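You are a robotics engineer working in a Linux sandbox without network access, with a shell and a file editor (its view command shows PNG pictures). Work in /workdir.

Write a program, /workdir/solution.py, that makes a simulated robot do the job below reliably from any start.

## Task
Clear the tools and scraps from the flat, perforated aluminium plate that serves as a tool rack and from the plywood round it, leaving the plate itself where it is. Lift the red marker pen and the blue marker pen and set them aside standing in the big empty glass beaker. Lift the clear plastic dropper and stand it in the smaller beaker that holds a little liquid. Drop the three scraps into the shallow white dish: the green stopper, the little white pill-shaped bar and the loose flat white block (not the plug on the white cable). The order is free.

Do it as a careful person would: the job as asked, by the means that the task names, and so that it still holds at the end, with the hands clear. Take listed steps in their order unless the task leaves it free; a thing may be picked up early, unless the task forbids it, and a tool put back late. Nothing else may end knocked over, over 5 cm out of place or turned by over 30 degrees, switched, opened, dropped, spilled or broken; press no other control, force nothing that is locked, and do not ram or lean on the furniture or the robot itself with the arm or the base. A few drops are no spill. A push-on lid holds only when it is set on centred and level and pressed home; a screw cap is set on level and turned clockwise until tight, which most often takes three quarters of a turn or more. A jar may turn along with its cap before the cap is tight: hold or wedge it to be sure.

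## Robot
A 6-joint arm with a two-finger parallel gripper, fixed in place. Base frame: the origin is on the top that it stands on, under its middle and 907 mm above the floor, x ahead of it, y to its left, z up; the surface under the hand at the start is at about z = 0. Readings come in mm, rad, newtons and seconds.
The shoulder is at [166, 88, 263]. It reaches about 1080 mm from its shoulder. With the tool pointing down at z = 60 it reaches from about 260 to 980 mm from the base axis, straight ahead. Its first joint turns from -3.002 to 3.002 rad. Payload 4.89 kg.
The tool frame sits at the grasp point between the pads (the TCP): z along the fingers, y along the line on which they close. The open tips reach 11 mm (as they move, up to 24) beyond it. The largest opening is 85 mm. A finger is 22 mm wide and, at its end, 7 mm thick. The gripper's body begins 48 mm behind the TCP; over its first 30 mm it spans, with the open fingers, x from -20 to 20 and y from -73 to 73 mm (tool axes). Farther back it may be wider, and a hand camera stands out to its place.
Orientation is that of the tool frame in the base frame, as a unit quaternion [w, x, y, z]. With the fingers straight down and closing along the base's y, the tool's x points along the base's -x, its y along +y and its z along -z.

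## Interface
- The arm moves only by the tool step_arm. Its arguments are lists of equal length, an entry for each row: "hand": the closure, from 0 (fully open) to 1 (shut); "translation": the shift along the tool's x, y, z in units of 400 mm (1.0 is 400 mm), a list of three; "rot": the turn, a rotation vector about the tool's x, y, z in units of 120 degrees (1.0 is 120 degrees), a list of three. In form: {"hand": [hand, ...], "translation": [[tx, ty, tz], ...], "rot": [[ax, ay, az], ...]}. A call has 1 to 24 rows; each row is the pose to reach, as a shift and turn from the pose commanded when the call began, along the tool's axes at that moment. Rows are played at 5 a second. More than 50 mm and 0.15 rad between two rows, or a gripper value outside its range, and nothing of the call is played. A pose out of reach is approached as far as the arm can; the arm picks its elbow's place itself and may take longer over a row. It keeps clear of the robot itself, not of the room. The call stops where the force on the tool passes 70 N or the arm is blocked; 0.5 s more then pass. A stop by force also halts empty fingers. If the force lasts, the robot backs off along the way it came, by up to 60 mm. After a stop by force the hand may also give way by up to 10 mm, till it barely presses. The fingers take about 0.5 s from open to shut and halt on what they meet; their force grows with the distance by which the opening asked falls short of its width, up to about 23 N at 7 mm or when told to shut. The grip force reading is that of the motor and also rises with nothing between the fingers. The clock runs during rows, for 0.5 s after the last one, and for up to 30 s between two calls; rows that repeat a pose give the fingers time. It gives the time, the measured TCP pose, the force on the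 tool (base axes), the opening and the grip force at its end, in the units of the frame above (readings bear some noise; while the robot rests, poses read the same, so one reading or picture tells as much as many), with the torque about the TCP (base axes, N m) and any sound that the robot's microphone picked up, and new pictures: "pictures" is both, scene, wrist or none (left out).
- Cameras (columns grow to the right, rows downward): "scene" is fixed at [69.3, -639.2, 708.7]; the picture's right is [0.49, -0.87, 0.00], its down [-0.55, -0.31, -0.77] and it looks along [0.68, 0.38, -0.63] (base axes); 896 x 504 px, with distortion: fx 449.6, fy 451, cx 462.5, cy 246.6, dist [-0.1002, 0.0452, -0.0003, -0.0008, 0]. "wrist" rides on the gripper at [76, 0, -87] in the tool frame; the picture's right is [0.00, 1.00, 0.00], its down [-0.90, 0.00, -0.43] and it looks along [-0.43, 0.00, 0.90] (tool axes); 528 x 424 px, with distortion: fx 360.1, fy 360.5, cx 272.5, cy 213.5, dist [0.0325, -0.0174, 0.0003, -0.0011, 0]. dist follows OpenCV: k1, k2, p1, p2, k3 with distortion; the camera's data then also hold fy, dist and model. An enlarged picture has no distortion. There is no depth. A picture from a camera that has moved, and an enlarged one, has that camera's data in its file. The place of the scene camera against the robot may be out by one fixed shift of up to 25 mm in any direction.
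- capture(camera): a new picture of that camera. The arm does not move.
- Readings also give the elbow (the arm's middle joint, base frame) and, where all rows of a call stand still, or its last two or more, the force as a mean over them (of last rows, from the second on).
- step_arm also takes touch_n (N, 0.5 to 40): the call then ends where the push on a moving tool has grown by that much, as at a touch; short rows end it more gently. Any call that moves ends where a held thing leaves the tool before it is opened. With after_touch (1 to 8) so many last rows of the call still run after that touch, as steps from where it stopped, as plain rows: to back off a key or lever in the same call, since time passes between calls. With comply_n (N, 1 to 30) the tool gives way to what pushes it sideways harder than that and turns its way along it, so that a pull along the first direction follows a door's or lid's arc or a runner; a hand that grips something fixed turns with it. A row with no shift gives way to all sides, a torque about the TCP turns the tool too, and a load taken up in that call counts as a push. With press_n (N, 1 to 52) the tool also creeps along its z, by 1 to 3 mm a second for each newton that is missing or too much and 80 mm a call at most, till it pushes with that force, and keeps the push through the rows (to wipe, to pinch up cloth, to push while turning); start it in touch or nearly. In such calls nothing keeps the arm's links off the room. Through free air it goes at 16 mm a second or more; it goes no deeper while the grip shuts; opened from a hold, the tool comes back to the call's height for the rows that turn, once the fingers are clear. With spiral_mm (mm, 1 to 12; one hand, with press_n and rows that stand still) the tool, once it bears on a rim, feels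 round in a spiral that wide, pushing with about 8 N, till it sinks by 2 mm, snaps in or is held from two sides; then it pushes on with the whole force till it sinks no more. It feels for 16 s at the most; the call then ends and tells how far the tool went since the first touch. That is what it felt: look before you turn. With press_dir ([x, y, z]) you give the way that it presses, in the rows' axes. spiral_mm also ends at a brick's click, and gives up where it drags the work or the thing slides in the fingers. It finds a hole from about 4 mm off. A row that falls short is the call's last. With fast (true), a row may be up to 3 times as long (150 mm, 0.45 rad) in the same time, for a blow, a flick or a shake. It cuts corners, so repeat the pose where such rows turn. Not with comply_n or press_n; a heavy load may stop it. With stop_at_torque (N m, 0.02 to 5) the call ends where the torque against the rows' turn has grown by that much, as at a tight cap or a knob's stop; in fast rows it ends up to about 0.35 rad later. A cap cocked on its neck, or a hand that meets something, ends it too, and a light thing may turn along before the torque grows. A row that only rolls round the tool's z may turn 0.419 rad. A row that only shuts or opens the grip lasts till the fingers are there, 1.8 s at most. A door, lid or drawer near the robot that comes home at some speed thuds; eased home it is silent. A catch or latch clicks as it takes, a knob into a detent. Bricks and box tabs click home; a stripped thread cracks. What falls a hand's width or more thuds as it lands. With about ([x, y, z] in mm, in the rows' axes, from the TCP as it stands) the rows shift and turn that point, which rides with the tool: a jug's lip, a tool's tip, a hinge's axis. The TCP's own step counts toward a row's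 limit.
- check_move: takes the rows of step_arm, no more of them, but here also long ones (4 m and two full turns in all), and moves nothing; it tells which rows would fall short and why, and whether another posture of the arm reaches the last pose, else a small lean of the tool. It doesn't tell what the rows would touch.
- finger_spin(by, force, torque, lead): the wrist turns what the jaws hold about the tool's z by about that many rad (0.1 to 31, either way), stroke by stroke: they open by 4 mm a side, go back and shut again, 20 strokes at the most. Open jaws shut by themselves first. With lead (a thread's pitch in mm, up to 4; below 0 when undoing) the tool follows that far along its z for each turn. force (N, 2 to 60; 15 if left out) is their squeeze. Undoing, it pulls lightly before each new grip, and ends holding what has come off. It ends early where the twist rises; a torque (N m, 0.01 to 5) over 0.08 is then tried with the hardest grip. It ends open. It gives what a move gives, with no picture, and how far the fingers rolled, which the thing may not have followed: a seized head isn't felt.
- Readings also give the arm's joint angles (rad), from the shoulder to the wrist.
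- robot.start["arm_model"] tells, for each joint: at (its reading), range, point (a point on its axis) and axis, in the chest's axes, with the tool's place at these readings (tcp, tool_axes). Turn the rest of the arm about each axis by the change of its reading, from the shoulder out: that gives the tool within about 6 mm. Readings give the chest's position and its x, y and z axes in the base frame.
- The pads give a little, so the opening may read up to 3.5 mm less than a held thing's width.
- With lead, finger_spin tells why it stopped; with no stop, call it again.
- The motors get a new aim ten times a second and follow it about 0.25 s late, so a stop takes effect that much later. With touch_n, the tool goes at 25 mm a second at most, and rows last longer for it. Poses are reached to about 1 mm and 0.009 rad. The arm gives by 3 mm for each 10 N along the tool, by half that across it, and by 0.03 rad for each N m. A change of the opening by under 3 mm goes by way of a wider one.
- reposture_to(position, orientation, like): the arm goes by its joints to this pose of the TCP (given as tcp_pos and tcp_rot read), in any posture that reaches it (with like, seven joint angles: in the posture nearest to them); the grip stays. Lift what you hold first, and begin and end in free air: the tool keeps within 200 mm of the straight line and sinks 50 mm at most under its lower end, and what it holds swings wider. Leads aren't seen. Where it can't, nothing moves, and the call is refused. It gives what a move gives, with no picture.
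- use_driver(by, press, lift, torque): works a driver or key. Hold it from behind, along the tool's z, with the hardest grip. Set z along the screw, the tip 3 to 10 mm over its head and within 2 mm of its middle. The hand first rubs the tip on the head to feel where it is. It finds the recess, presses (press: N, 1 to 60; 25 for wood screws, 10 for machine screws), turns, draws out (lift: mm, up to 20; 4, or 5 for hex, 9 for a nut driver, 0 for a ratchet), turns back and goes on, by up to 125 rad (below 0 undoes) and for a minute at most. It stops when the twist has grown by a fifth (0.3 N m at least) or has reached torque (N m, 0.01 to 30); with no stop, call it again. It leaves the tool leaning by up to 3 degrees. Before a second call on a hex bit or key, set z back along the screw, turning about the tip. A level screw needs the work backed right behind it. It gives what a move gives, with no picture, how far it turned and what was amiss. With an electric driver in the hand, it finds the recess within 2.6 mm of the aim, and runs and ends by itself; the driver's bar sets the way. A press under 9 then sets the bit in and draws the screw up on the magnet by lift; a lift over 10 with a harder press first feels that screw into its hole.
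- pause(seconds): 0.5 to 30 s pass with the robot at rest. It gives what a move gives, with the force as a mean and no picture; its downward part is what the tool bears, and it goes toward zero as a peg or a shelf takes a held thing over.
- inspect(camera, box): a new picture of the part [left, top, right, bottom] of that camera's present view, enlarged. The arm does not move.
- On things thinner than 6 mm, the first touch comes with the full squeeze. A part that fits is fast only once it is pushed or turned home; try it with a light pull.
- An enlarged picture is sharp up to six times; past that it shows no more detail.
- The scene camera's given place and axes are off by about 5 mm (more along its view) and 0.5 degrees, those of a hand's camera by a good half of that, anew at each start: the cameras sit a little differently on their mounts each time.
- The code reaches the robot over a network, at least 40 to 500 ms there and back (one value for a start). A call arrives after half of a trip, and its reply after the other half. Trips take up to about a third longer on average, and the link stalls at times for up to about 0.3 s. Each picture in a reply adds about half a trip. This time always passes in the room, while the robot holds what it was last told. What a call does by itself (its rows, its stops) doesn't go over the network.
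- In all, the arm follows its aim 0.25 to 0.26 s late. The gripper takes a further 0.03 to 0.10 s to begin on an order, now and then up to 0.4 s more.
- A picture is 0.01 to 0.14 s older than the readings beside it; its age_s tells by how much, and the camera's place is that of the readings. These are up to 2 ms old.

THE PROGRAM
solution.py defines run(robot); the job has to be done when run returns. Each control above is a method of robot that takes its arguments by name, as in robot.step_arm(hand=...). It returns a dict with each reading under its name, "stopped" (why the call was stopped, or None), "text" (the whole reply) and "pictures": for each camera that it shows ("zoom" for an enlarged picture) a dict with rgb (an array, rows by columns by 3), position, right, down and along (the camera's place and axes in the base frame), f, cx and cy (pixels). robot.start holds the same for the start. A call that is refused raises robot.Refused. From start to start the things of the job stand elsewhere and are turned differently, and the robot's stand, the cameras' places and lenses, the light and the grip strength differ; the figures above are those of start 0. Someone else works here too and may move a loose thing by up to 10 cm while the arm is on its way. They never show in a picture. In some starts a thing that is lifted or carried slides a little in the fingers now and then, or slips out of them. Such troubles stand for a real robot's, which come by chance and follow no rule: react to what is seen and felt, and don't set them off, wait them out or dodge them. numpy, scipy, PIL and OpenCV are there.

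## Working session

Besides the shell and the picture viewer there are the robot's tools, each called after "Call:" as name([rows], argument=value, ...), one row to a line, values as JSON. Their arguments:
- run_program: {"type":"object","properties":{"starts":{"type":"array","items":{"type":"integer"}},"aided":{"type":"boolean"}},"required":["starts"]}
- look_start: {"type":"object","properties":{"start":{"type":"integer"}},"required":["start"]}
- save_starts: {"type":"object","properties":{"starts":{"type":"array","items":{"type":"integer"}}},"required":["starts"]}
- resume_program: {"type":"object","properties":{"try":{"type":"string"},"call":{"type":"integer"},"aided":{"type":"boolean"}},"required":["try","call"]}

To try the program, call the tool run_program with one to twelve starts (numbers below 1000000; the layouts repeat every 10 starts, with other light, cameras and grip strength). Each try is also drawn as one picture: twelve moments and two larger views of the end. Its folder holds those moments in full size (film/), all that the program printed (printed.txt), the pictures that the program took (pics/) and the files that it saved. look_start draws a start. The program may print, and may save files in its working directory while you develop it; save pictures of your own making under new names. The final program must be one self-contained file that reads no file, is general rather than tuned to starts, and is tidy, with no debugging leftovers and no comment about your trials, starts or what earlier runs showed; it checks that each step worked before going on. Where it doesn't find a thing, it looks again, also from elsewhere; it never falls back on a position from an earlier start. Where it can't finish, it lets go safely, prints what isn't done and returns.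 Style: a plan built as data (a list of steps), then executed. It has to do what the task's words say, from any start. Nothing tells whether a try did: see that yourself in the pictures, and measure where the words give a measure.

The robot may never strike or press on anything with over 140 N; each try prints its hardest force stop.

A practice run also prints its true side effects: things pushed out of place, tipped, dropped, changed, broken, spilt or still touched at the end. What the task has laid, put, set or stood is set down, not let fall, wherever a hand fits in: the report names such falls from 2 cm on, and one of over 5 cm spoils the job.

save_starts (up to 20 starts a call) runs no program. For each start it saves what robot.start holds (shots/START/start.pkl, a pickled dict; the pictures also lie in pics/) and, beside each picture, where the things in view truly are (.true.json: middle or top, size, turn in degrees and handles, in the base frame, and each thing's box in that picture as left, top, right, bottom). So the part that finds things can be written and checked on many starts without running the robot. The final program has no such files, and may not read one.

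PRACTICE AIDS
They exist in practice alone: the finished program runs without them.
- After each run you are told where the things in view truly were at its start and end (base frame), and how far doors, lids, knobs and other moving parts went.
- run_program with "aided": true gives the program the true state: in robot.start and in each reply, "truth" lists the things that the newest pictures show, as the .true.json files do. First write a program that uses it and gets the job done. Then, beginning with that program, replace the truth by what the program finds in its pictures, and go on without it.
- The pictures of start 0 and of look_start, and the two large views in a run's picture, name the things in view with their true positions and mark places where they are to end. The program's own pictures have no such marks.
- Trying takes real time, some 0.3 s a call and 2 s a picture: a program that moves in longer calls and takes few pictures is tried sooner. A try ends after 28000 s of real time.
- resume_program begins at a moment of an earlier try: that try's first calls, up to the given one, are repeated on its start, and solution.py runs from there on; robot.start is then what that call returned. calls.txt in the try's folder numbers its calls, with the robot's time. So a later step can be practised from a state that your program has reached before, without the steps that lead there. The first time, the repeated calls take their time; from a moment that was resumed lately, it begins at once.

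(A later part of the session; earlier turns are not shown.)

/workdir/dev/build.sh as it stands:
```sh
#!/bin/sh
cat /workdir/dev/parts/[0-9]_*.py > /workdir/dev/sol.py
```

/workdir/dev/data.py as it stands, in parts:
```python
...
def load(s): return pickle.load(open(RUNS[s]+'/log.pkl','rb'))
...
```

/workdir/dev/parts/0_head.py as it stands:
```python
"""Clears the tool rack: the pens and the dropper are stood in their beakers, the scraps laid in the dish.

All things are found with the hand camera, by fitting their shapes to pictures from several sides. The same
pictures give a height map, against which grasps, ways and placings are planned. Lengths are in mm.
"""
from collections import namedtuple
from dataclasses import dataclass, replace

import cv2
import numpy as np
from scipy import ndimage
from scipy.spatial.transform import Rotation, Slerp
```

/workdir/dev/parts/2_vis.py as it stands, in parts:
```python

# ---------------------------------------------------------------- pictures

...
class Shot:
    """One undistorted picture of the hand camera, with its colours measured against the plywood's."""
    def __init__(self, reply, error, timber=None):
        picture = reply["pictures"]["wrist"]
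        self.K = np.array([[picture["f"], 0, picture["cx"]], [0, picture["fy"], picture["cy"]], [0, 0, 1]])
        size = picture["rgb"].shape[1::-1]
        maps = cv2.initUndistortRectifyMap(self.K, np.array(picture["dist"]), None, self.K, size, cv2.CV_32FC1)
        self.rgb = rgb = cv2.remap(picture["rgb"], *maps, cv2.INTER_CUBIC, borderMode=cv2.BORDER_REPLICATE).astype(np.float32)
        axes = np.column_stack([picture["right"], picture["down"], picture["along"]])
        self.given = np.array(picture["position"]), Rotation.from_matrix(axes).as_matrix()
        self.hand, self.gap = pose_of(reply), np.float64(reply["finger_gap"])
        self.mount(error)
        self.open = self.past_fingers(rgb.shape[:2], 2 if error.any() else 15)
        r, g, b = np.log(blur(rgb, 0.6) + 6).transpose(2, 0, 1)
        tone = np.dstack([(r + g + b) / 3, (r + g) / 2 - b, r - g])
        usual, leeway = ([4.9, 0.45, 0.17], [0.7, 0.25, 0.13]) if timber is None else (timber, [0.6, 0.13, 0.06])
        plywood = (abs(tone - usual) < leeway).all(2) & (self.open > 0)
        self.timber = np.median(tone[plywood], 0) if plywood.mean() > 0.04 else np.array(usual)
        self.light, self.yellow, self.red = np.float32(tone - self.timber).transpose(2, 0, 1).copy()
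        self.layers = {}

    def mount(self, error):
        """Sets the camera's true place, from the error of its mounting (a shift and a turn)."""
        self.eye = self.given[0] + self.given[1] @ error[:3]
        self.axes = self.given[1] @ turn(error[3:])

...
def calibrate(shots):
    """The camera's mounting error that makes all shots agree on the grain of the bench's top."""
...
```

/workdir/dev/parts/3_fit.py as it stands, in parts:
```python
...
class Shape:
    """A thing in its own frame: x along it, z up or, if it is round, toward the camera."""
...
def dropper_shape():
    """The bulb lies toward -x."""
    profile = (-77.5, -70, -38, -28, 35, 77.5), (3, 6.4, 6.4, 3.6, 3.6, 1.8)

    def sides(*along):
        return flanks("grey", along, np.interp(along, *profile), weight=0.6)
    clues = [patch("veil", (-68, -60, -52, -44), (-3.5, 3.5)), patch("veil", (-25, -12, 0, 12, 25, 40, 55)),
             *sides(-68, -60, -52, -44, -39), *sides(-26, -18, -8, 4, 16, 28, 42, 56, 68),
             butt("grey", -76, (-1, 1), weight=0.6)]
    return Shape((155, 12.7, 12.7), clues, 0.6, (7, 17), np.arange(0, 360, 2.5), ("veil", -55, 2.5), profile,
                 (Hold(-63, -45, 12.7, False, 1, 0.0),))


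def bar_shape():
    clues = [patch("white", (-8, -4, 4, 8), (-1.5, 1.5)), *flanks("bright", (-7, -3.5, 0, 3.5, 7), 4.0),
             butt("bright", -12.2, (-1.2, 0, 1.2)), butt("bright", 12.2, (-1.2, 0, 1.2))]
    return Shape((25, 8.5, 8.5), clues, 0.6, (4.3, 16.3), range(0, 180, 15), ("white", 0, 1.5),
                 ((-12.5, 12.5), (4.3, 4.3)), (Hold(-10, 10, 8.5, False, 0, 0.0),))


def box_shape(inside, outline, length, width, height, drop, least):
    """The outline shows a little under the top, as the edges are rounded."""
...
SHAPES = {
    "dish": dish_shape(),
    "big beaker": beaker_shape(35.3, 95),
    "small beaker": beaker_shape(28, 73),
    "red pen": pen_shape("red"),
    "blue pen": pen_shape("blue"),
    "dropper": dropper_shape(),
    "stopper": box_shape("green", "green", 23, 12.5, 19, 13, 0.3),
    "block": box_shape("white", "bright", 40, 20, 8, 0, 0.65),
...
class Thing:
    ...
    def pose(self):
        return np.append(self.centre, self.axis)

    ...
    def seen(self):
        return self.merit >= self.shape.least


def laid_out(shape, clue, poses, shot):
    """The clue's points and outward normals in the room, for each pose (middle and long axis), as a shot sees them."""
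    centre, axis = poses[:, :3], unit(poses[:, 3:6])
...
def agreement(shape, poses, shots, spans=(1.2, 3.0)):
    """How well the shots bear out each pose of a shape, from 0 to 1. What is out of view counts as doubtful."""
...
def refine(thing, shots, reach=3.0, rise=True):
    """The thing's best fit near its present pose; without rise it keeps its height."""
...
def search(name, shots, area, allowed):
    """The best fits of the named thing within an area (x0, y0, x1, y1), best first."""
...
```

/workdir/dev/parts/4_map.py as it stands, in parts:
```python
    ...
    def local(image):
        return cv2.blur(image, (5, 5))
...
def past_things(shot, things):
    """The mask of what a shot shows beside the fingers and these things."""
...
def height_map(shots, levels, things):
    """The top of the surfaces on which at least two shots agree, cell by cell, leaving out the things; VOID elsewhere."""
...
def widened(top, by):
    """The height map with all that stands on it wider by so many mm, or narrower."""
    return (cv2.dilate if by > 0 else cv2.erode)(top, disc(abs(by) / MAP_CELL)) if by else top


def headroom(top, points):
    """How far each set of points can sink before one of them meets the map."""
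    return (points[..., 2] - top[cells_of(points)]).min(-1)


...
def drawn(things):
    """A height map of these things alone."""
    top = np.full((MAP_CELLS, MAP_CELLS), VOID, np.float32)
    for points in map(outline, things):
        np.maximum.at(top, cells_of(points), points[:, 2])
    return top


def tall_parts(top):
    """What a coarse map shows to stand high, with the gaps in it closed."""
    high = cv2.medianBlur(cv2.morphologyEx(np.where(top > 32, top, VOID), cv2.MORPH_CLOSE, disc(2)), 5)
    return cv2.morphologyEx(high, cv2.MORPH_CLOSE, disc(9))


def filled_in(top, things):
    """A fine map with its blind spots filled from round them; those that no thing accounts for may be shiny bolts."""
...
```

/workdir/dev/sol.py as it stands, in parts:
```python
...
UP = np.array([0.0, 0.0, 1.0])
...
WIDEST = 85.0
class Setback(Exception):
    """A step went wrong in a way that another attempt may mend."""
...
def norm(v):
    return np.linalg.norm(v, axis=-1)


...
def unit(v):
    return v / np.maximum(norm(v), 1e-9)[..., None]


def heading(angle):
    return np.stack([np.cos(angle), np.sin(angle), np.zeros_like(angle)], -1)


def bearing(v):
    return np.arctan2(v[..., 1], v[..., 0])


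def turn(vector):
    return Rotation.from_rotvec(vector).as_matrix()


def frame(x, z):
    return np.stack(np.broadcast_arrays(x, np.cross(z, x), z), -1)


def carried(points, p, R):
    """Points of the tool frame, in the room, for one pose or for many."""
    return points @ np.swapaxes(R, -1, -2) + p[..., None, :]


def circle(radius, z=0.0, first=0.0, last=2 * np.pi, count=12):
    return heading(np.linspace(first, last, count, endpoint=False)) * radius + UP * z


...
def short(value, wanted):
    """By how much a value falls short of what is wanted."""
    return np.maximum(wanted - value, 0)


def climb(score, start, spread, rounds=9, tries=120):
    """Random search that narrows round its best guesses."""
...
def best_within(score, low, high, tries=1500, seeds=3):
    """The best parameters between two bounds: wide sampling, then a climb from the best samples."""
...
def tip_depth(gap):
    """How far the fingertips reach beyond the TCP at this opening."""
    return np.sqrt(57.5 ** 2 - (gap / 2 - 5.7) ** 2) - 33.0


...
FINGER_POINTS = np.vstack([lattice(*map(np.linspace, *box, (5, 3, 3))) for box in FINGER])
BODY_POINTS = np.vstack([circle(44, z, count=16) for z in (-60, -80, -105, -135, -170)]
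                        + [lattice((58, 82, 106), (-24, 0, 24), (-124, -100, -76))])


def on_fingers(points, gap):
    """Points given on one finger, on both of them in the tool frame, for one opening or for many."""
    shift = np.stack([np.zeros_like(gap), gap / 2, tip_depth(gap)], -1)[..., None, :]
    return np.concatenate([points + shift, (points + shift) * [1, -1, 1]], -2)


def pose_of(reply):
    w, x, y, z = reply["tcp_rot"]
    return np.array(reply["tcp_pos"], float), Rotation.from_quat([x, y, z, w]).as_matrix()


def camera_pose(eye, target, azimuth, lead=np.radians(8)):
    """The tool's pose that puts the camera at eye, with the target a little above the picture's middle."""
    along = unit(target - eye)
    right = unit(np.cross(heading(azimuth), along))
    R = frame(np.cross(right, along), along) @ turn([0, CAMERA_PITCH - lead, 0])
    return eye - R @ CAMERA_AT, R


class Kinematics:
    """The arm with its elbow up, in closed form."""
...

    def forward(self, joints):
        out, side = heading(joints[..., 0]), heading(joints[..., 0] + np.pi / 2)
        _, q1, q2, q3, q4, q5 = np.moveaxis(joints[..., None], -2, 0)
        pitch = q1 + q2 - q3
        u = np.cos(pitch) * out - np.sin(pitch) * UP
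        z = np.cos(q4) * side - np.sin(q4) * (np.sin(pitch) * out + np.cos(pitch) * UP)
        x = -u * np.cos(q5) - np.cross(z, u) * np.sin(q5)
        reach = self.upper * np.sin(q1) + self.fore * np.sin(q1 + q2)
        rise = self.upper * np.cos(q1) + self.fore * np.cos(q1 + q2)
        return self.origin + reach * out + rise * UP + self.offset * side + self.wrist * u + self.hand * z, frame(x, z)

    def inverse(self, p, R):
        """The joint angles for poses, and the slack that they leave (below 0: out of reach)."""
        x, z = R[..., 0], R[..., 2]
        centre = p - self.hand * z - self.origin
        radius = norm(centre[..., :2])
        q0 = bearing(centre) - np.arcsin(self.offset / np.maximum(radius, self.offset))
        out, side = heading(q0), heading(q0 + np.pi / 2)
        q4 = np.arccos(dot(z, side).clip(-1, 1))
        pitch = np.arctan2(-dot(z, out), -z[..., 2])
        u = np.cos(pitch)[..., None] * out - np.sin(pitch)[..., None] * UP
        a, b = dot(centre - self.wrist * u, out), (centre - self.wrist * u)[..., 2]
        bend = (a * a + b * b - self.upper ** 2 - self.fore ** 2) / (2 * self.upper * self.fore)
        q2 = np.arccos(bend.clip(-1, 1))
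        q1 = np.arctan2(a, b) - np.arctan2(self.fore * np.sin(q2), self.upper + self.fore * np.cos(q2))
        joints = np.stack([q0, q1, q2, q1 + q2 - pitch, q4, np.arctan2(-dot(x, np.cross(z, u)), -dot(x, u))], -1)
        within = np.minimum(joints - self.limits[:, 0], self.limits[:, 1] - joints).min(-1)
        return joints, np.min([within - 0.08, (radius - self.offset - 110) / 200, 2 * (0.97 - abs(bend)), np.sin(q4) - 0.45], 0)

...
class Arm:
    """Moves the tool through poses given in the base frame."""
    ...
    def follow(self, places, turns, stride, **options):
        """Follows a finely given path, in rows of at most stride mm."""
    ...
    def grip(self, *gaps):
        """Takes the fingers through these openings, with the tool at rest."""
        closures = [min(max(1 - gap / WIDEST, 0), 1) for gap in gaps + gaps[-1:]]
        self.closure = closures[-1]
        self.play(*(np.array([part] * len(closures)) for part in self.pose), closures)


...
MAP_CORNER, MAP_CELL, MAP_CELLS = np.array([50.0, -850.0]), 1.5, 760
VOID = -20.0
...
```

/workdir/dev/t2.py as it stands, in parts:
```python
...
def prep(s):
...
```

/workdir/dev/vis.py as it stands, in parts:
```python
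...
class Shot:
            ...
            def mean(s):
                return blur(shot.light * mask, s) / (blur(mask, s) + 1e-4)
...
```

View /workdir/dev/m0.png

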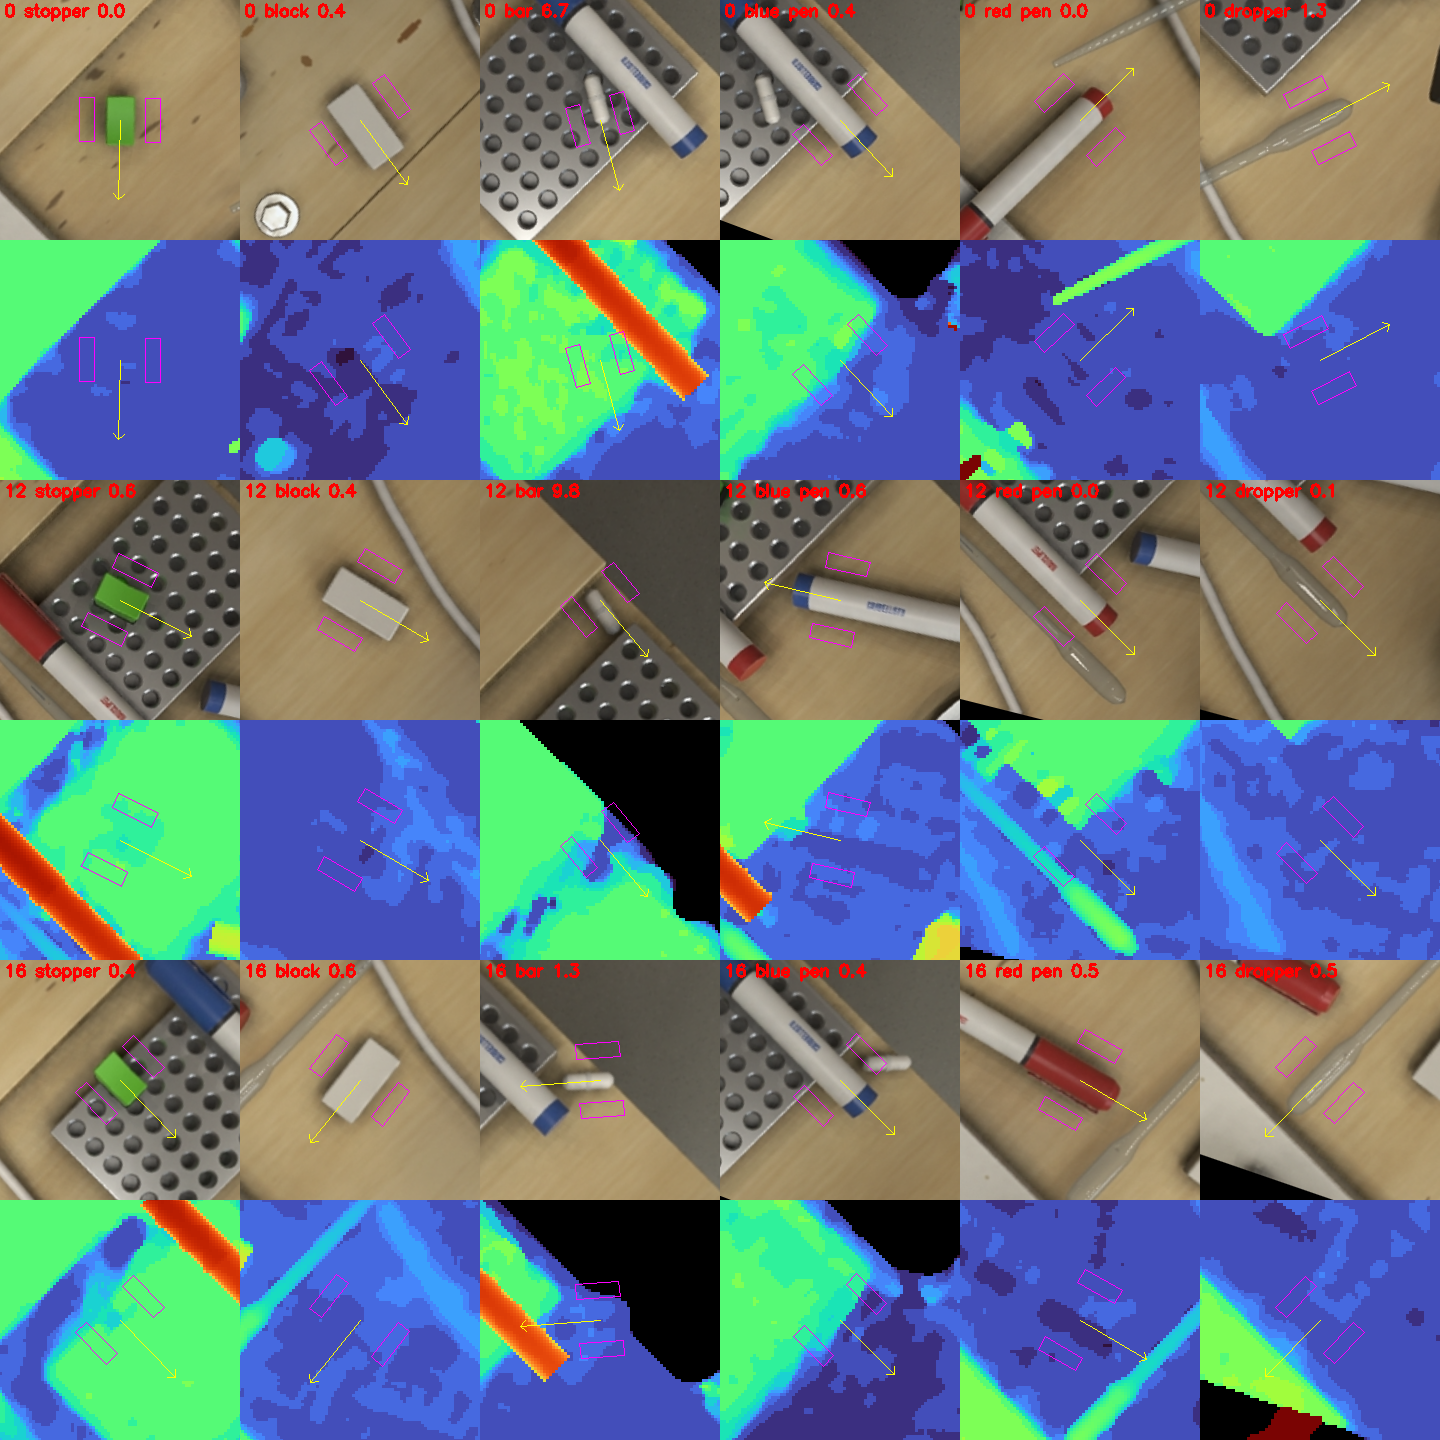

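```bash
cd /workdir/dev; cat > parts/5_plan.py <<'E'


# ---------------------------------------------------------------- planning

HOVER = 40.0         # the height over a grasp at which the hand takes its last look
RETREAT = 35.0       # how far the fingers draw back from a thing that they have stood up
SAFE_RADIUS = 900.0  # farther out, the room above the bench has not been seen
WALL, BOTTOM = 3.0, 4.0  # a beaker's glass

Grasp = namedtuple("Grasp", "p R gap sink hold cost")
Placing = namedtuple("Placing", "way R cost")


def plan_grasp(thing, ground, others, kinematics):
    """The best way to take the thing from straight above: from p, the fingertips sink past its middle line."""
    shape, top = thing.shape, np.maximum(ground, others)
    maps = [(widened(top, by), weight) for by, weight in ((-3, 2.5), (-1.5, 0.8), (0, 0.4), (3, 0.2), (6, 0.08))]
    maps += [(widened(others, 1.5), 1.5)]
    far, bite = widened(top, 12), min(0.4 * shape.size[2], 4.5)
    middle = thing.centre + UP * (0 if shape.profile else shape.size[2] / 2 - bite)

    def poses(values, hold, way):
        place, skew, tilt, lean, left, right = values.T
        along = unit(np.cross(UP, thing.axis)) if hold.crosswise else thing.axis
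        R = frame(way * heading(bearing(along) + skew), -UP) @ turn(tilt[:, None] * [0, 1, 0]) @ turn(lean[:, None] * [1, 0, 0])
        gap = hold.width / np.cos(skew) + 22 * abs(np.tan(skew)) + shape.size[2] / 2 * abs(np.tan(lean)) + left + right
        tips = middle + place[:, None] * along + R[..., 1] * ((left - right) / 2)[:, None]
        rake, half = R[..., 2] @ along, shape.size[hold.crosswise] / 2 - 4
        deepest = (place - 8 * np.sign(rake)).clip(-half, half) - place
        return tips - R[..., 2] * tip_depth(gap)[:, None], R, gap, rake, bite + deepest * rake

    def score(values, hold, way):
        place, skew, tilt, lean, left, right = values.T
        p, R, gap, rake, sink = poses(values, hold, way)
        shut = on_fingers(FINGER_POINTS[:45], np.full(len(gap), hold.width + 2.0))
        fingers, body = carried(np.concatenate([on_fingers(FINGER_POINTS, gap), shut], 1), p, R), carried(BODY_POINTS, p, R)
        cost = hold.cost + sum(weight * short(headroom(level, fingers), sink) for level, weight in maps)
        cost += 0.1 * short(headroom(far, body), 25) + short(headroom(top, body), 12)
        cost += 0.01 * short(SAFE_RADIUS, norm(body[..., :2]).max(1))
        cost += 200 * short(np.minimum(kinematics.slack(p, R), kinematics.slack(p + HOVER * UP, R)), 0.01)
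        cost += 0.06 * ((6.5 - left) ** 2 + (6.5 - right) ** 2) + (lean / 0.15) ** 2
        if not hold.foot:
            return -(cost + (place / hold.last) ** 2 + (skew / 0.25) ** 2 + (tilt / 0.25) ** 2)
        cost += ((hold.foot * rake - 0.25) / 0.17) ** 2 + (skew / 0.06) ** 2 + 1.5 * (hold.foot * way > 0)
        return -(cost + ((shape.size[0] / 2 + hold.foot * place - 18) / 9) ** 2)

    grasps, most_skew = [], 0.12 if shape.long else 0.45
    for hold, way in product(shape.holds, (1, -1)):
        values, value = best_within(lambda values: score(values, hold, way), (hold.first, -most_skew, -0.4, -0.2, 2, 2),
                                    (hold.last, most_skew, 0.4, 0.2, 7, 7))
        p, R, gap, _, sink = (part[0] for part in poses(values[None], hold, way))
        free = headroom(widened(others, 1.5), carried(on_fingers(FINGER_POINTS, gap), p, R))
        grasps.append(Grasp(p, R, gap, min(sink + 2.5, max(free - 1, sink)), hold, -value))
    return min(grasps, key=lambda grasp: grasp.cost)


def spine(thing, count=12):
    """Points along the thing's middle line, and its radius there."""
    along = np.linspace(-0.5, 0.5, count) * thing.shape.size[0]
    radius = np.interp(along, *thing.shape.profile) if thing.shape.profile else np.full(count, thing.shape.size[1] / 2)
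    return thing.centre + along[:, None] * thing.axis, radius


def distance_to(rod, points):
    """How far the points are from the rod's surface."""
    half = rod.shape.size[0] / 2
    along = ((points - rod.centre) @ rod.axis).clip(-half, half)
    return norm(points - rod.centre - along[..., None] * rod.axis) - np.interp(along, *rod.shape.profile)


def leaning(beaker, values):
    """The foot and the downward direction of rods in a beaker, from where they stand, how high, and where they pass its mouth."""
    base = beaker.centre * [1, 1, 0]
    foot = base + values[:, :3] + BOTTOM * UP
    mouth = base + np.column_stack([values[:, 3:5], np.full(len(values), beaker.shape.size[2])])
    return foot, unit(foot - mouth), mouth


def plan_standing(load, foot_end, beaker, inside, top, arm):
    """How to stand the rod in the hand in the beaker: one turn of the tool, and the way down for it."""
    radius, height, base = beaker.shape.size[0] / 2, beaker.shape.size[2], beaker.centre * [1, 1, 0]
    down, (points, girth) = load.axis * foot_end, spine(load, 18)
    end, end_girth = load.centre + down * load.shape.size[0] / 2, girth[-(foot_end > 0)]
    rim_girth = np.interp(foot_end * (load.shape.size[0] / 2 - height), *load.shape.profile)
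    fingers, far = on_fingers(FINGER_POINTS, arm.gap + 12), widened(top, 15)
    start = max([height] + [spine(rod)[0][:, 2].max() + 8 for rod in inside]) + 22

    def poses(values):
        foot, way, mouth = leaning(beaker, values)
        R = frame(unit(np.cross(way, heading(values[:, 5]))), way) @ frame(unit(np.cross(down, UP)), down).T
        entry = base + 0.4 * (mouth - base) * [1, 1, 0]
        feet = np.stack([entry + start * UP, entry + (height - 6) * UP, mouth + 26 * way, foot], 1)
        return feet - (R @ end)[:, None], R, way

    def past_glass(points):
        return np.maximum(norm((points - base)[..., :2]) - radius, points[..., 2] - height).min(-1)

    def score(values):
        places, R, way = poses(values)
        p = places[:, -1]
        tips, body = carried(fingers, p, R), carried(BODY_POINTS, p, R)
        cost = 0.25 * values[:, 2] + 2 * np.arccos(-R[:, 2, 2]) ** 2
        cost += short(radius - WALL - norm(values[:, :2]) - end_girth, 4)
        cost += short(radius - WALL - norm(values[:, 3:5]) + rim_girth / way[:, 2], 4)
        cost += short(past_glass(tips), 5) + 0.5 * short(past_glass(body), 14)
        cost += 0.3 * short(np.minimum(headroom(far, tips), headroom(far, body)), 20)
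        for rod in inside:
            passing = [places[:, 1], (places[:, 2] + p) / 2, p]
            cost += 0.7 * short(np.min([(distance_to(rod, carried(points, at, R)) - girth).min(1) for at in passing], 0), 2)
            cost += 0.7 * short(distance_to(rod, tips).min(1), 10) + 0.5 * short(distance_to(rod, body).min(1), 16)
        joints, slack = arm.kinematics.inverse(np.stack([places[:, 0], p, p - RETREAT * R[..., 2]]), R)
        return -(cost + 100 * short(slack.min(0), 0.06) + 0.15 * abs(joints[0] - arm.joints).sum(1))

    free = radius - WALL
    values, value = best_within(score, (-free, -free, 0, -free, -free, -4), (free, free, 14, free, free, 4), 4000, 6)
    places, R, _ = poses(values[None])
    return Placing(places[0], R[0], -value)


def find_standing(name, foot_end, beaker, shots):
    """The best fit of a rod that stands in the beaker."""
    shape, free = SHAPES[name], beaker.shape.size[0] / 2 - WALL

    def poses(values):
        foot, way, _ = leaning(beaker, values)
        return np.hstack([foot - way * shape.size[0] / 2, way * foot_end])
    values, score = best_within(lambda values: agreement(shape, poses(values), shots),
                                (-free, -free, 0, -free, -free), (free, free, 10, free, free), 6000, 4)
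    return Thing(name, *np.split(poses(values[None])[0], 2), score)


def find_in_hand(load, shot):
    """The best fit of a held rod, in the tool frame: it may have slid along the pads or turned between them."""
    def poses(values):
        slide, depth, side, pitch, skew = values.T
        turns = turn(np.column_stack([np.zeros_like(pitch), pitch, skew]))
        pivot = np.array([0, 0, tip_depth(shot.gap) - 4])
        centre = pivot + turns @ (load.centre - pivot) + np.column_stack([slide, side, depth])
        return np.hstack([centre, turns @ load.axis])

    def score(values):
        local, (p, R) = poses(values), shot.hand
        doubt = ((values / [60, 12, 4, 1.0, 0.1]) ** 2).sum(1)
        return agreement(load.shape, np.hstack([local[:, :3] @ R.T + p, local[:, 3:] @ R.T]), [shot]) * np.exp(-0.5 * doubt)
    bounds = np.array([25, 4, 1.5, 0.6, 0.03])
    values, value = max(best_within(score, -bounds, bounds, 4000), climb(score, np.zeros(5), bounds / 8), key=lambda fit: fit[1])
    return Thing(load.name, *np.split(poses(values[None])[0], 2), value)
E
sed -i 's/^from dataclasses import dataclass, replace/from dataclasses import dataclass, replace\nfrom itertools import product/' parts/0_head.py
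cat >> parts/0_head.py <<'E'
Step = namedtuple("Step", "action thing place spot", defaults=[None])

# A spot is given from the dish's middle: away from the robot, and to the left.
PLAN = [
    Step("lay", "stopper", "dish", (-18, -19)),
    Step("lay", "block", "dish", (20, 0)),
    Step("lay", "bar", "dish", (-18, 19)),
    Step("stand", "blue pen", "big beaker"),
    Step("stand", "red pen", "big beaker"),
    Step("stand", "dropper", "small beaker"),
]

# The plan is gone through in rounds; each accepts a grasp up to this cost, so that crowded things wait for their neighbours.
ROUNDS = (3, 12, 20, 30, 30, 30)

# Views of the whole bench: the camera's place, and the place that it looks at.
SURVEY = [((330, -380, 450), (370, -420), 0), ((470, -570, 450), (490, -530), 90), ((620, -420, 430), (670, -380), -90),
          ((700, -320, 380), (780, -260), 150), ((720, -250, 400), (810, -290), 0), ((640, -130, 420), (700, -190), 90),
          ((690, -140, 400), (700, -20), 60), ((560, -170, 410), (600, -50), -30), ((470, -230, 430), (530, -200), -90)]
BENCH = (150, -720, 1040, 0)

E
cat > parts/6_job.py <<'E'


# ---------------------------------------------------------------- the job

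class Job:
    """What is known of the bench, and the actions that the plan is made of."""

    def __init__(self, robot):
        self.robot, self.arm = robot, Arm(robot)
        self.error, self.timber, self.references = np.zeros(6), None, []
        self.things, self.placed = {}, {}
        self.tall = np.full((MAP_CELLS, MAP_CELLS), VOID, np.float32)
        self.load = self.grasp = None

    # ------------------------------------------------------------ moving

    def obstacles(self, *but):
        """A height map of all that stands on the bench."""
        return np.maximum(self.tall, drawn(thing for name, thing in self.things.items() if name not in but))

    def hand_points(self):
        points = [on_fingers(FINGER_POINTS, self.arm.gap), BODY_POINTS]
        if self.load:
            line, girth = spine(self.load)
            points += [line + girth[:, None] * way for way in np.vstack([np.eye(3), -np.eye(3)])]
        return np.vstack(points)

    def travel(self, p, R):
        """Swings the arm to a pose, raising the shoulder on the way by as much as clears the bench."""
        kinematics, start = self.arm.kinematics, self.arm.joints
        goal, slack = kinematics.inverse(p, R)
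        if slack < -0.02:
            raise Setback("the place is out of reach")
        skyline, points = widened(np.maximum(self.obstacles(), 15), 15), self.hand_points()
        phase, routes = np.linspace(0, np.pi, 90)[:, None], []
        for lift in np.arange(0, 0.7, 0.03):
            route = kinematics.forward(start + (goal - start) * (1 - np.cos(phase)) / 2 - lift * np.sin(phase) * [0, 1, 0, 1, 0, 0])
            swept = carried(points, *route)
            room = headroom(skyline, swept)
            wanted = np.min([room[end] - 3 + 2 * norm((swept - swept[end])[..., :2]).mean(1) for end in (0, -1)], 0)
            routes.append((short(room, np.minimum(wanted, 25)).max(), lift, route))
            if routes[-1][0] == 0:
                break
        self.expect(self.arm.follow(*min(routes, key=lambda entry: entry[:2])[2], 25.0 if self.load else 42.0))
        if norm(self.arm.pose[0] - p) > 8:
            raise Setback("the arm did not get where it was sent")

    def shift(self, by, stride=25.0):
        p, R = self.arm.pose
        self.expect(self.arm.line(p + by, R, stride))

    def expect(self, stopped):
        """After a move in free air: nothing may have stopped it, and the load has to be there still."""
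        self.check_load()
        if stopped:
            raise Setback(f"the move stopped: {stopped}")

    def check_load(self):
        if self.load and self.arm.gap < 2.5:
            p, R = self.arm.pose
            name, where = self.load.name, (p + R @ self.load.centre) * [1, 1, 0] + UP * self.load.shape.levels[0]
            self.things[name], self.load = Thing(name, where, heading(bearing(R @ self.load.axis))), None
            raise Setback("it slipped out of the fingers")

    def lower(self, way, R, slow, touch):
        """Feels its way down, the last stretch slowly. Returns how far short of the end it touched, or None."""
        end = way[-1]
        before = np.vstack([self.arm.pose[0], way])[-2]
        creep = end + unit(before - end) * min(slow, norm(before - end))
        for places, stride in (([*way[:-1], creep], 5.0), (end, 1.2)):
            stopped = self.arm.line(places, R, stride, touch_n=touch)
            self.check_load()
            if stopped:
                return (self.arm.pose[0] - end)[2]
        return None

    # ------------------------------------------------------------ looking

    def snap(self):
        reply = self.robot.capture(camera="wrist")
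        shot = Shot({**self.arm.reply, "pictures": reply["pictures"]}, self.error, self.timber)
        return shot

    def look(self, eye, target, azimuth=None, lead=8.0):
        """A shot of the target from eye, or from as near to that as the arm gets; the load is masked out."""
        eye, target = np.array(eye, float), np.array(target, float)
        azimuths = bearing(eye) + np.radians(np.arange(0, 360, 15))
        for _ in range(40):
            p, R = camera_pose(eye, target, azimuths, np.radians(lead))
            joints, slack = self.arm.kinematics.inverse(p, R)
            fits = (slack > 0.03) & (norm(carried(BODY_POINTS, p, R)[..., :2]).max(1) < SAFE_RADIUS + 60)
            if fits.any():
                break
            eye = eye + 10 * heading(bearing(eye)) * np.sign(600 - norm(eye[:2]))
        effort = abs(joints - self.arm.joints).sum(1) if azimuth is None else -np.cos(azimuths - bearing(eye) - np.radians(azimuth))
        best = np.where(fits, effort, np.inf).argmin()
        self.travel(p[best], R[best])
        shot = self.snap()
        if self.load:
            shot.open = past_things(shot, [self.load.moved(*shot.hand)])
        return shot

    def look_round(self, centre, height, spread):
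        """Three shots of a place, from the corners of a triangle over it."""
        out = heading(bearing(centre))
        middle = centre * [1, 1, 0] + height * UP - out * max(norm(centre[:2]) + spread / 2 - SAFE_RADIUS - 10, spread / 3)
        return [self.look(eye, centre) for eye in middle + circle(spread, 0, bearing(centre) + np.pi / 3, bearing(centre) + 7 * np.pi / 3, 3)]

    def recalibrate(self, shots):
        """Measures the camera's mounting anew, with these shots added to the earlier ones."""
        if len(self.references) < 20:
            self.references += shots
            self.error = calibrate(self.references)
            for shot in self.references:
                shot.mount(self.error)

    def survey(self, turned=0):
        return [self.look(eye, (*target, 0), azimuth + turned) for eye, target, azimuth in SURVEY]

    def find(self, name, shots, area=BENCH):
        """The named thing in these shots, anywhere but in the vessels; None if they do not show it."""
        vessels = [thing for other, thing in self.things.items() if other != name and not thing.shape.lies]

        def allowed(grid):
            return np.all([np.isfinite(grid[:, 0])] + [norm((grid - thing.centre)[:, :2]) > thing.shape.size[0] / 2 for thing in vessels], 0)
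        fits = search(name, shots, area, allowed)
        note("find", name, [(f.centre.round(), round(f.merit, 2)) for f in fits[:3]])
        return fits[0] if fits and fits[0].merit > 0.85 * fits[0].shape.least else None

    def begin(self):
        """Looks the bench over, measures the camera, and finds all things."""
        shots = self.survey()
        self.recalibrate(shots)
        self.timber = np.median([shot.timber for shot in shots], 0)
        shots = [Shot(shot.reply, self.error, self.timber) for shot in shots]
        self.tall = tall_parts(height_map(shots, np.arange(-3, 115, 3.0), []))
        for name in SHAPES:
            thing = self.find(name, shots)
            if thing:
                self.things[name] = thing

    def seek(self, name):
        """Finds a thing that is not where it was: first round that place, then all over the bench, twice."""
        last = self.things.get(name)
        thing = last and self.find(name, self.look_round(last.centre, 400, 70), np.tile(last.centre[:2], 2) + [-170, -170, 170, 170])
        for turned in (0, 60):
            thing = thing or self.find(name, self.survey(turned))
        if not thing:
            raise Setback(f"the {name} was not found")
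        self.update(thing)
        return thing

    def update(self, thing):
        """Notes where a thing is; what has been put in it goes along."""
        moved = thing.centre - self.things.get(thing.name, thing).centre
        for name, step in self.placed.items():
            if step.place == thing.name:
                self.things[name] = replace(self.things[name], centre=self.things[name].centre + moved)
        self.things[thing.name] = thing

    def examine(self, name):
        """Looks closely at a lying thing. Returns it with the height map of the ground round it."""
        thing = self.things.get(name) or self.seek(name)
        for last_try in (False, True):
            shots = self.look_round(thing.centre, 240, 50)
            self.recalibrate(shots)
            thing = refine(thing, shots)
            note("examine", name, thing.centre.round(1), thing.axis.round(2), round(thing.score, 2), round(thing.merit, 2))
            if thing.seen:
                break
            if last_try:
                raise Setback("it does not show clearly")
            thing = self.seek(name)
        self.update(thing)
        loose = [other for other in self.things.values() if other.shape.lies and other.name not in self.placed]
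        for other in loose:
            if other is not thing and norm(other.centre - thing.centre) < 150:
                again = refine(other, shots, 2.0)
                self.things[other.name] = again if again.seen else other
        loose = [self.things[other.name] for other in loose if agreement(other.shape, other.pose[None], shots)[0] > 0.3]
        return thing, np.maximum(self.tall, filled_in(height_map(shots, np.arange(-3, 36, 1.5), loose), loose))

    def sight(self, name):
        """Looks at a vessel from above, past the load, to be sure of its place."""
        vessel = self.things.get(name) or self.seek(name)
        for _ in range(2):
            rim = vessel.centre + UP * vessel.shape.size[2] / 2
            shot = self.look(rim + 215 * UP - 30 * heading(bearing(rim)), rim, lead=13.0)
            again = refine(vessel, [shot])
            note("sight", name, again.centre.round(1), (again.centre - vessel.centre).round(1), round(again.score, 2))
            if again.seen:
                self.update(again)
                return again
            vessel = self.seek(name)
        return vessel

    # ------------------------------------------------------------ handling

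    def take(self, name, limit):
        """Lifts the named thing, if there is a grasp that costs no more than limit."""
        self.arm.grip(WIDEST)
        thing, ground = self.examine(name)
        grasp = plan_grasp(thing, ground, self.obstacles(name), self.arm.kinematics)
        note("grasp", name, grasp.p.round(1), grasp.R[:, 0].round(2), grasp.R[:, 2].round(2), "gap %.1f sink %.1f cost %.1f" % (grasp.gap, grasp.sink, grasp.cost), grasp.hold)
        dump("grasp", (thing, ground, self.obstacles(name), grasp))
        if grasp.cost > limit:
            raise Setback("there is too little room for the fingers")
        self.arm.grip(grasp.gap)
        self.travel(grasp.p + HOVER * UP, grasp.R)
        again = refine(thing, [self.snap()], 1.5, rise=False)
        along = (grasp.p + grasp.R[:, 2] * tip_depth(grasp.gap) - thing.centre) @ thing.axis
        drift = again.centre - thing.centre + along * (again.axis * np.sign(again.axis @ thing.axis) - thing.axis)
        note("hover", name, (drift @ grasp.R).round(1), round(again.score, 2), round(again.merit, 2), "gap", self.arm.gap)
        if again.score < 0.6 * thing.score or norm(drift) > 5:
            raise Setback("it is no longer where it was")
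        p = grasp.p + 0.7 * (drift @ grasp.R[:, 1]) * grasp.R[:, 1]
        early = self.lower([p - grasp.sink * UP], grasp.R, grasp.sink + 6, 3.0)
        note("lowered", early, ((self.arm.pose[0] - p) @ grasp.R).round(1), self.arm.reply["contact_force"], "tipz %.1f" % carried(on_fingers(FINGER_POINTS, self.arm.gap), *self.arm.pose)[:, 2].min())
        if early is not None:
            self.shift(1.5 * UP)
            if early > grasp.sink + 4:
                raise Setback("the fingers met something on the way down")
        self.arm.grip(*np.arange(grasp.gap - 4, grasp.hold.width - 5, -4), 0.0)
        note("shut", self.arm.gap, self.arm.reply["finger_force"], self.arm.reply["contact_force"], "tipz %.1f" % carried(on_fingers(FINGER_POINTS, self.arm.gap), *self.arm.pose)[:, 2].min())
        if not any(-5 < self.arm.gap - size < 4 for size in (grasp.hold.width, *thing.shape.size[1:])):
            self.arm.grip(grasp.gap)
            raise Setback("the fingers did not close on it")
        p, R = self.arm.pose
        held = thing.moved(-R.T @ p, R.T)
        if not grasp.hold.crosswise:
            held = replace(held, axis=unit(held.axis * [1, 0, 1]))
        self.load, self.grasp = replace(held, centre=held.centre * [1, 0, 1]), grasp._replace(p=p, R=R)
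        del self.things[name]
        self.shift(12 * UP, 4.0)
        self.shift((HOVER - 12) * UP, 10.0)

    def let_go(self, back):
        """Opens the fingers a little and draws them away."""
        self.things[self.load.name], self.load = self.load.moved(*self.arm.pose), None
        self.arm.grip(self.arm.gap + 6, self.arm.gap + 12)
        self.shift(back, 6.0)

    def lay(self, step):
        """Lays the scrap in the hand on the floor of the dish."""
        dish = self.sight(step.place)
        out = bearing(dish.centre)
        R = turn(UP * (out + np.pi - bearing(self.grasp.R[:, 0]))) @ self.grasp.R
        spot = dish.centre * [1, 1, 0] + turn(UP * out) @ [*step.spot, 2 + self.load.shape.size[2] / 2]
        p = spot - R @ self.load.centre
        self.travel(p + HOVER * UP, R)
        again = refine(dish, [self.snap()], 2.0)
        note("over dish", (again.centre - dish.centre).round(1), round(again.score, 2))
        early = self.lower([p - 4 * UP], R, 10, 2.0)
        note("laid", early, self.arm.reply["contact_force"], self.arm.gap)
        if early is not None:
            self.shift(1.0 * UP)
        self.let_go(HOVER * UP)
        self.placed[step.thing] = step
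        self.arm.grip(WIDEST)
        self.look(dish.centre + 220 * UP, dish.centre)

    def stand(self, step):
        """Stands the rod in the hand in the beaker."""
        foot = self.grasp.hold.foot
        beaker = self.sight(step.place)
        held = find_in_hand(self.load, self.snap())
        note("in hand", self.load.centre.round(1), self.load.axis.round(2), "->", held.centre.round(1), held.axis.round(2), round(held.score, 2))
        inside = [self.things[name] for name, other in self.placed.items() if other.place == step.place]
        top = self.obstacles(step.place, *(rod.name for rod in inside))
        placing = plan_standing(self.load, foot, beaker, inside, top, self.arm)
        note("placing", placing.way.round(), placing.R[:, 2].round(2), (placing.R @ self.load.axis).round(2), round(placing.cost, 1))
        self.travel(placing.way[0], placing.R)
        self.snap()
        early = self.lower([*placing.way[1:-1], placing.way[-1] - 4 * UP], placing.R, 12, 2.0)
        note("stood", early, self.arm.reply["contact_force"], self.arm.gap)
        self.snap()
        if early is not None:
            self.shift(1.0 * UP)
        self.let_go(-RETREAT * placing.R[:, 2])
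        self.shift(50 * UP)
        self.placed[step.thing] = step
        self.arm.grip(WIDEST)
        rod = find_standing(step.thing, foot, beaker, self.look_round(beaker.centre + 30 * UP, 320, 110))
        note("standing", rod.centre.round(1), rod.axis.round(2), round(rod.score, 2))
        if rod.score > 0.3:
            self.things[step.thing] = rod

    def recover(self):
        """After a setback: lifts the hand clear."""
        p, R = self.arm.pose
        self.arm.line(p + UP * HOVER, R, 8.0)


def run(robot):
    job = Job(robot)
    job.begin()
    for limit in ROUNDS[:3]:
        for step in PLAN:
            if step.thing not in job.placed:
                try:
                    job.take(step.thing, limit)
                    getattr(job, step.action)(step)
                except Setback as setback:
                    print(f"{step.thing}: {setback}")
                    job.recover()
                    if job.load: return


def note(*a): print(*a)
def dump(*a): pass
E
python - <<'E'
p='parts/3_fit.py'; s=open(p).read()
s=s.replace("""        return self.merit >= self.shape.least
""","""        return self.merit >= self.shape.least

    def moved(self, p, R):
        return replace(self, centre=p + R @ self.centre, axis=R @ self.axis)
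""")
s=s.replace('"stopper": box_shape("green", "green", 23, 12.5, 19, 13, 0.3)','"stopper": box_shape("green", "green", 23, 13, 19, 11, 0.3)')
s=s.replace("return Shape((25, 8.5, 8.5), clues, 0.6,","return Shape((25, 8.5, 8.5), clues, 0.76,").replace("(155, 12.7, 12.7), clues, 0.6,","(155, 12.7, 12.7), clues, 0.58,")
open(p,'w').write(s)
p='parts/2_vis.py'; s=open(p).read()
s=s.replace("""        picture = reply["pictures"]["wrist"]
""","""        self.reply, picture = reply, reply["pictures"]["wrist"]
""").replace("self.rgb = rgb =","rgb =")
open(p,'w').write(s)
E
./build.sh
cat > /workdir/solution.py <<'E'
import sys,pickle,time; sys.path.insert(0,'/workdir/dev')
import numpy as np, sol
np.set_printoptions(suppress=True,linewidth=200,legacy='1.25')
class Spy:
    def __init__(s,robot): s.r=robot; s.start=robot.start; s.Refused=robot.Refused; s.log=[('start',{},robot.start)]
    def __getattr__(s,n):
        def f(**k):
            r=getattr(s.r,n)(**k); s.log.append((n,k,r))
            if r.get('stopped'): sol.note('  STOPPED',r['stopped'])
            return r
        return f
def run(robot):
    spy=Spy(robot); out=open('notes.txt','w'); dumps=[]
    def note(*a):
        t=next((r['clock'] for _,_,r in spy.log[::-1] if 'clock' in r),0)
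        print('[%d %.0fs]'%(len(spy.log)-1,t),*[str(x).replace('\n','') for x in a],file=out,flush=True)
    sol.note=note; sol.print=lambda *a:(note('PRINT',*a),print(*a)); sol.dump=lambda *a:dumps.append((len(spy.log)-1,*a))
    try: sol.run(spy)
    finally:
        pickle.dump(spy.log,open('log.pkl','wb'))
        import gzip; pickle.dump(dumps,gzip.open('dumps.pkl.gz','wb',compresslevel=1))
E
cat > t5.py <<'E'
from t2 import *
s=13
things,coarse,fine,timber=prep(s); log,truth=load(s); arm=Arm(type('R',(),{'start':log[0]})); arm.reply=dict(log[3],finger_gap=15.)
a=np.array([np.cos(.25),0,-np.sin(.25)]); ld=Thing('red pen',np.array([0,0,20.])-49.5*a,a)
top=np.maximum(tall_parts(coarse),drawn([things['small beaker']])); b=things['big beaker']
t=time.time(); P=plan_standing(ld,-1,b,[],top,arm); print(P.way-b.centre*[1,1,0],P.R,P.cost,time.time()-t)
r=ld.moved(P.way[-1],P.R); print(spine(r,2)[0]-b.centre*[1,1,0])
f,w,m=leaning(b,np.array([[-24,0,2,22,0.]])); r=Thing('blue pen',f[0]-67.5*w[0],w[0])
t=time.time(); P=plan_standing(ld,-1,b,[r],top,arm); print(P.way-b.centre*[1,1,0],P.R,P.cost,time.time()-t)
r=ld.moved(P.way[-1],P.R); print(spine(r,2)[0]-b.centre*[1,1,0])
E
python t5.py
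```

```text
[[ 16.4   33.71 236.83]
 [ 16.4   33.71 208.83]
 [ 16.63  35.16 190.89]
 [  4.93   9.28 123.83]] [[ 0.23  0.94  0.27]
 [ 0.56 -0.35  0.75]
 [ 0.8  -0.03 -0.6 ]] 2.0834126407380804 0.49009227752685547
[[ -8.54 -17.3    4.  ]
 [ 13.14  30.69 128.31]]
[[ -6.93 -26.91 277.81]
 [ -6.93 -26.91 210.88]
 [ -7.96 -38.48 190.95]
 [ -3.25 -38.39 125.88]] [[-0.12  0.98 -0.17]
 [ 0.24  0.2   0.95]
 [ 0.96  0.07 -0.26]] 3.914607903211676 0.7449855804443359
[[  1.74 -19.23   4.  ]
 [ -8.02 -19.42 138.65]]
```

```bash
cd /workdir/dev; python - <<'E'
p='parts/1_arm.py'; s=open(p).read()
a=s.index("    def forward(self"); b=s.index("    def inverse(self")
s=s[:a]+'''    def forward(self, joints):
        """The tool's pose, and the places of the three joints of the wrist."""
        out, side = heading(joints[..., 0]), heading(joints[..., 0] + np.pi / 2)
        _, q1, q2, q3, q4, q5 = np.moveaxis(joints[..., None], -2, 0)
        pitch = q1 + q2 - q3
        u = np.cos(pitch) * out - np.sin(pitch) * UP
        z = np.cos(q4) * side - np.sin(q4) * (np.sin(pitch) * out + np.cos(pitch) * UP)
        x = -u * np.cos(q5) - np.cross(z, u) * np.sin(q5)
        reach = self.upper * np.sin(q1) + self.fore * np.sin(q1 + q2)
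        rise = self.upper * np.cos(q1) + self.fore * np.cos(q1 + q2)
        wrist = np.stack([self.origin + reach * out + rise * UP, self.offset * side, self.wrist * u], -2).cumsum(-2)
        return wrist[..., -1, :] + self.hand * z, frame(x, z), wrist

'''+s[b:]
s=s.replace("for z in (-60, -80, -105, -135, -170)]","for z in (-60, -80, -105, -135, -170, -205)]")
s=s.replace('''(-124, -100, -76))])
''','''(-124, -100, -76))])
JOINT_POINTS = np.vstack([circle(65, -45, count=8), circle(30, -70, count=4)])  # the underside of a wrist joint
''')
s=s.replace('''def pose_of(reply):''','''def under_wrist(joints):
    return (joints[..., None, :] + JOINT_POINTS).reshape(len(joints), -1, 3)


def pose_of(reply):''')
open(p,'w').write(s)
p='parts/5_plan.py'; s=open(p).read()
s=s.replace("""        return -(cost + 100 * short(slack""","""        cost += 0.1 * short(headroom(far, under_wrist(arm.kinematics.forward(joints[1])[2])), 70)
        return -(cost + 100 * short(slack""")
s=s.replace("beaker.centre * [1, 1, 0]\n    down","beaker.centre * [1, 1, 0]\n    down").replace("on_fingers(FINGER_POINTS, arm.gap + 12), widened(top, 15)","on_fingers(FINGER_POINTS, arm.gap + 12), widened(np.maximum(top, 0), 15)")
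open(p,'w').write(s)
p='parts/6_job.py'; s=open(p).read()
s=s.replace("""            route = kinematics.forward(start + (goal - start) * (1 - np.cos(phase)) / 2 - lift * np.sin(phase) * [0, 1, 0, 1, 0, 0])
            swept = carried(points, *route)
""","""            joints = start + (goal - start) * (1 - np.cos(phase)) / 2 - lift * np.sin(phase) * [0, 1, 0, 1, 0, 0]
            *route, wrist = kinematics.forward(joints)
            swept = np.concatenate([carried(points, *route), under_wrist(wrist)], 1)
""")
s=s.replace("""        self.expect(self.arm.follow(*min(routes, key=lambda entry: entry[:2])[2], 25.0 if self.load else 42.0))
""","""        miss, lift, (places, turns) = min(routes, key=lambda entry: entry[:2])
        if miss > 0 or lift > 0.2: note("route", round(miss, 1), lift)
        places[-1], turns[-1] = p, R
        self.expect(self.arm.follow(places, turns, 25.0 if self.load else 42.0))
""")
open(p,'w').write(s)
E
./build.sh; python t5.py; python - <<'E'
import sys; sys.path.insert(0,'/workdir/dev')
from sol import *; from data import *
log,_=load(13); k=Kinematics(log[0]); a=Arm(type('R',(),{'start':log[0]}))
for r in log[1:6]:
    a.reply=r; p,R,w=k.forward(a.joints); print((p-a.pose[0]).round(1), abs(k.inverse(p,R)[0]-a.joints).max())
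E
```

```text
[[ 16.4   33.71 236.83]
 [ 16.4   33.71 208.83]
 [ 16.63  35.16 190.89]
 [  4.93   9.28 123.83]] [[ 0.23  0.94  0.27]
 [ 0.56 -0.35  0.75]
 [ 0.8  -0.03 -0.6 ]] 2.0834126407380804 0.603872537612915
[[ -8.54 -17.3    4.  ]
 [ 13.14  30.69 128.31]]
[[ -6.34 -26.71 277.86]
 [ -6.34 -26.71 210.93]
 [ -7.53 -38.25 191.  ]
 [ -2.82 -38.17 125.93]] [[-0.13  0.97 -0.21]
 [ 0.24  0.23  0.94]
 [ 0.96  0.07 -0.26]] 3.884383814574291 0.8320255279541016
[[  1.48 -19.16   4.  ]
 [ -8.28 -19.34 138.65]]
[0.1 0.6 0.1] 2.220446049250313e-16
[ 0.3 -0.5  0.4] 2.220446049250313e-16
[-0.1  0.4 -0.1] 1.1102230246251565e-16
[ 0.1 -0.   0.7] 4.440892098500626e-16
[-0.3 -0.3  0.6] 4.440892098500626e-16
```

Call:
run_program(starts=[13], aided=true)

```text
start 13: the program ran to its end; ended at 475 s after 210 calls; force stops 0; side effects: none; picture: runs/006_start13/film.png
truly, at the start (base frame, mm): marker pen middle [651.0, -325.0, 9.0], turned -130.0 degrees; lab beaker middle [309.0, -321.0, 48.0], turned 144.0 degrees; marker pen middle [806.0, -366.0, 9.0], turned -43.0 degrees; dropper middle [776.0, -245.0, 7.0], turned 45.0 degrees; small beaker middle [439.0, -609.0, 37.0], turned -140.0 degrees; green tube stopper middle [816.0, -322.0, 10.0], turned -103.0 degrees; weighing boat middle [693.0, -424.0, 10.0], turned -45.0 degrees; white ptfe spacer middle [610.0, -263.0, 4.0], turned 179.0 degrees; open vial middle [426.0, -19.0, 58.0], turned -45.0 degrees; vial cap middle [504.0, -80.0, 65.0], turned -45.0 degrees; vial cap middle [517.0, -93.0, 65.0], turned -45.0 degrees; open vial middle [407.0, -38.0, 58.0], turned -45.0 degrees; sample vial middle [504.0, -80.0, 49.0], turned -45.0 degrees; sample vial middle [517.0, -93.0, 49.0],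 turned -45.0 degrees; steel tweezers middle [480.0, 216.0, 18.0], turned 100.0 degrees; second tweezer leg middle [477.0, 204.0, 18.0], turned to 0.0 degrees (shut 0.0, open 4.0)
truly, at the end (base frame, mm): marker pen middle [317.0, -307.0, 70.0], turned -69.0 degrees; lab beaker middle [309.0, -321.0, 48.0], turned 144.0 degrees; marker pen middle [300.0, -314.0, 68.0], turned -76.0 degrees; dropper middle [424.0, -617.0, 72.0], turned 25.0 degrees; small beaker middle [439.0, -609.0, 37.0], turned -140.0 degrees; green tube stopper middle [668.0, -433.0, 14.0], turned -121.0 degrees; weighing boat middle [692.0, -424.0, 10.0], turned -45.0 degrees; white ptfe spacer middle [708.0, -435.0, 8.0], turned -31.0 degrees; large stir bar middle [686.0, -398.0, 8.0], turned 149.0 degrees; white data connector middle [623.0, -463.0, 4.0], turned -40.0 degrees
truly, parts that move: second tweezer leg turns from 0 (shut) to 4 (open) degrees: 0 at the start, 0 to 0 on the way, 0 at the end
```

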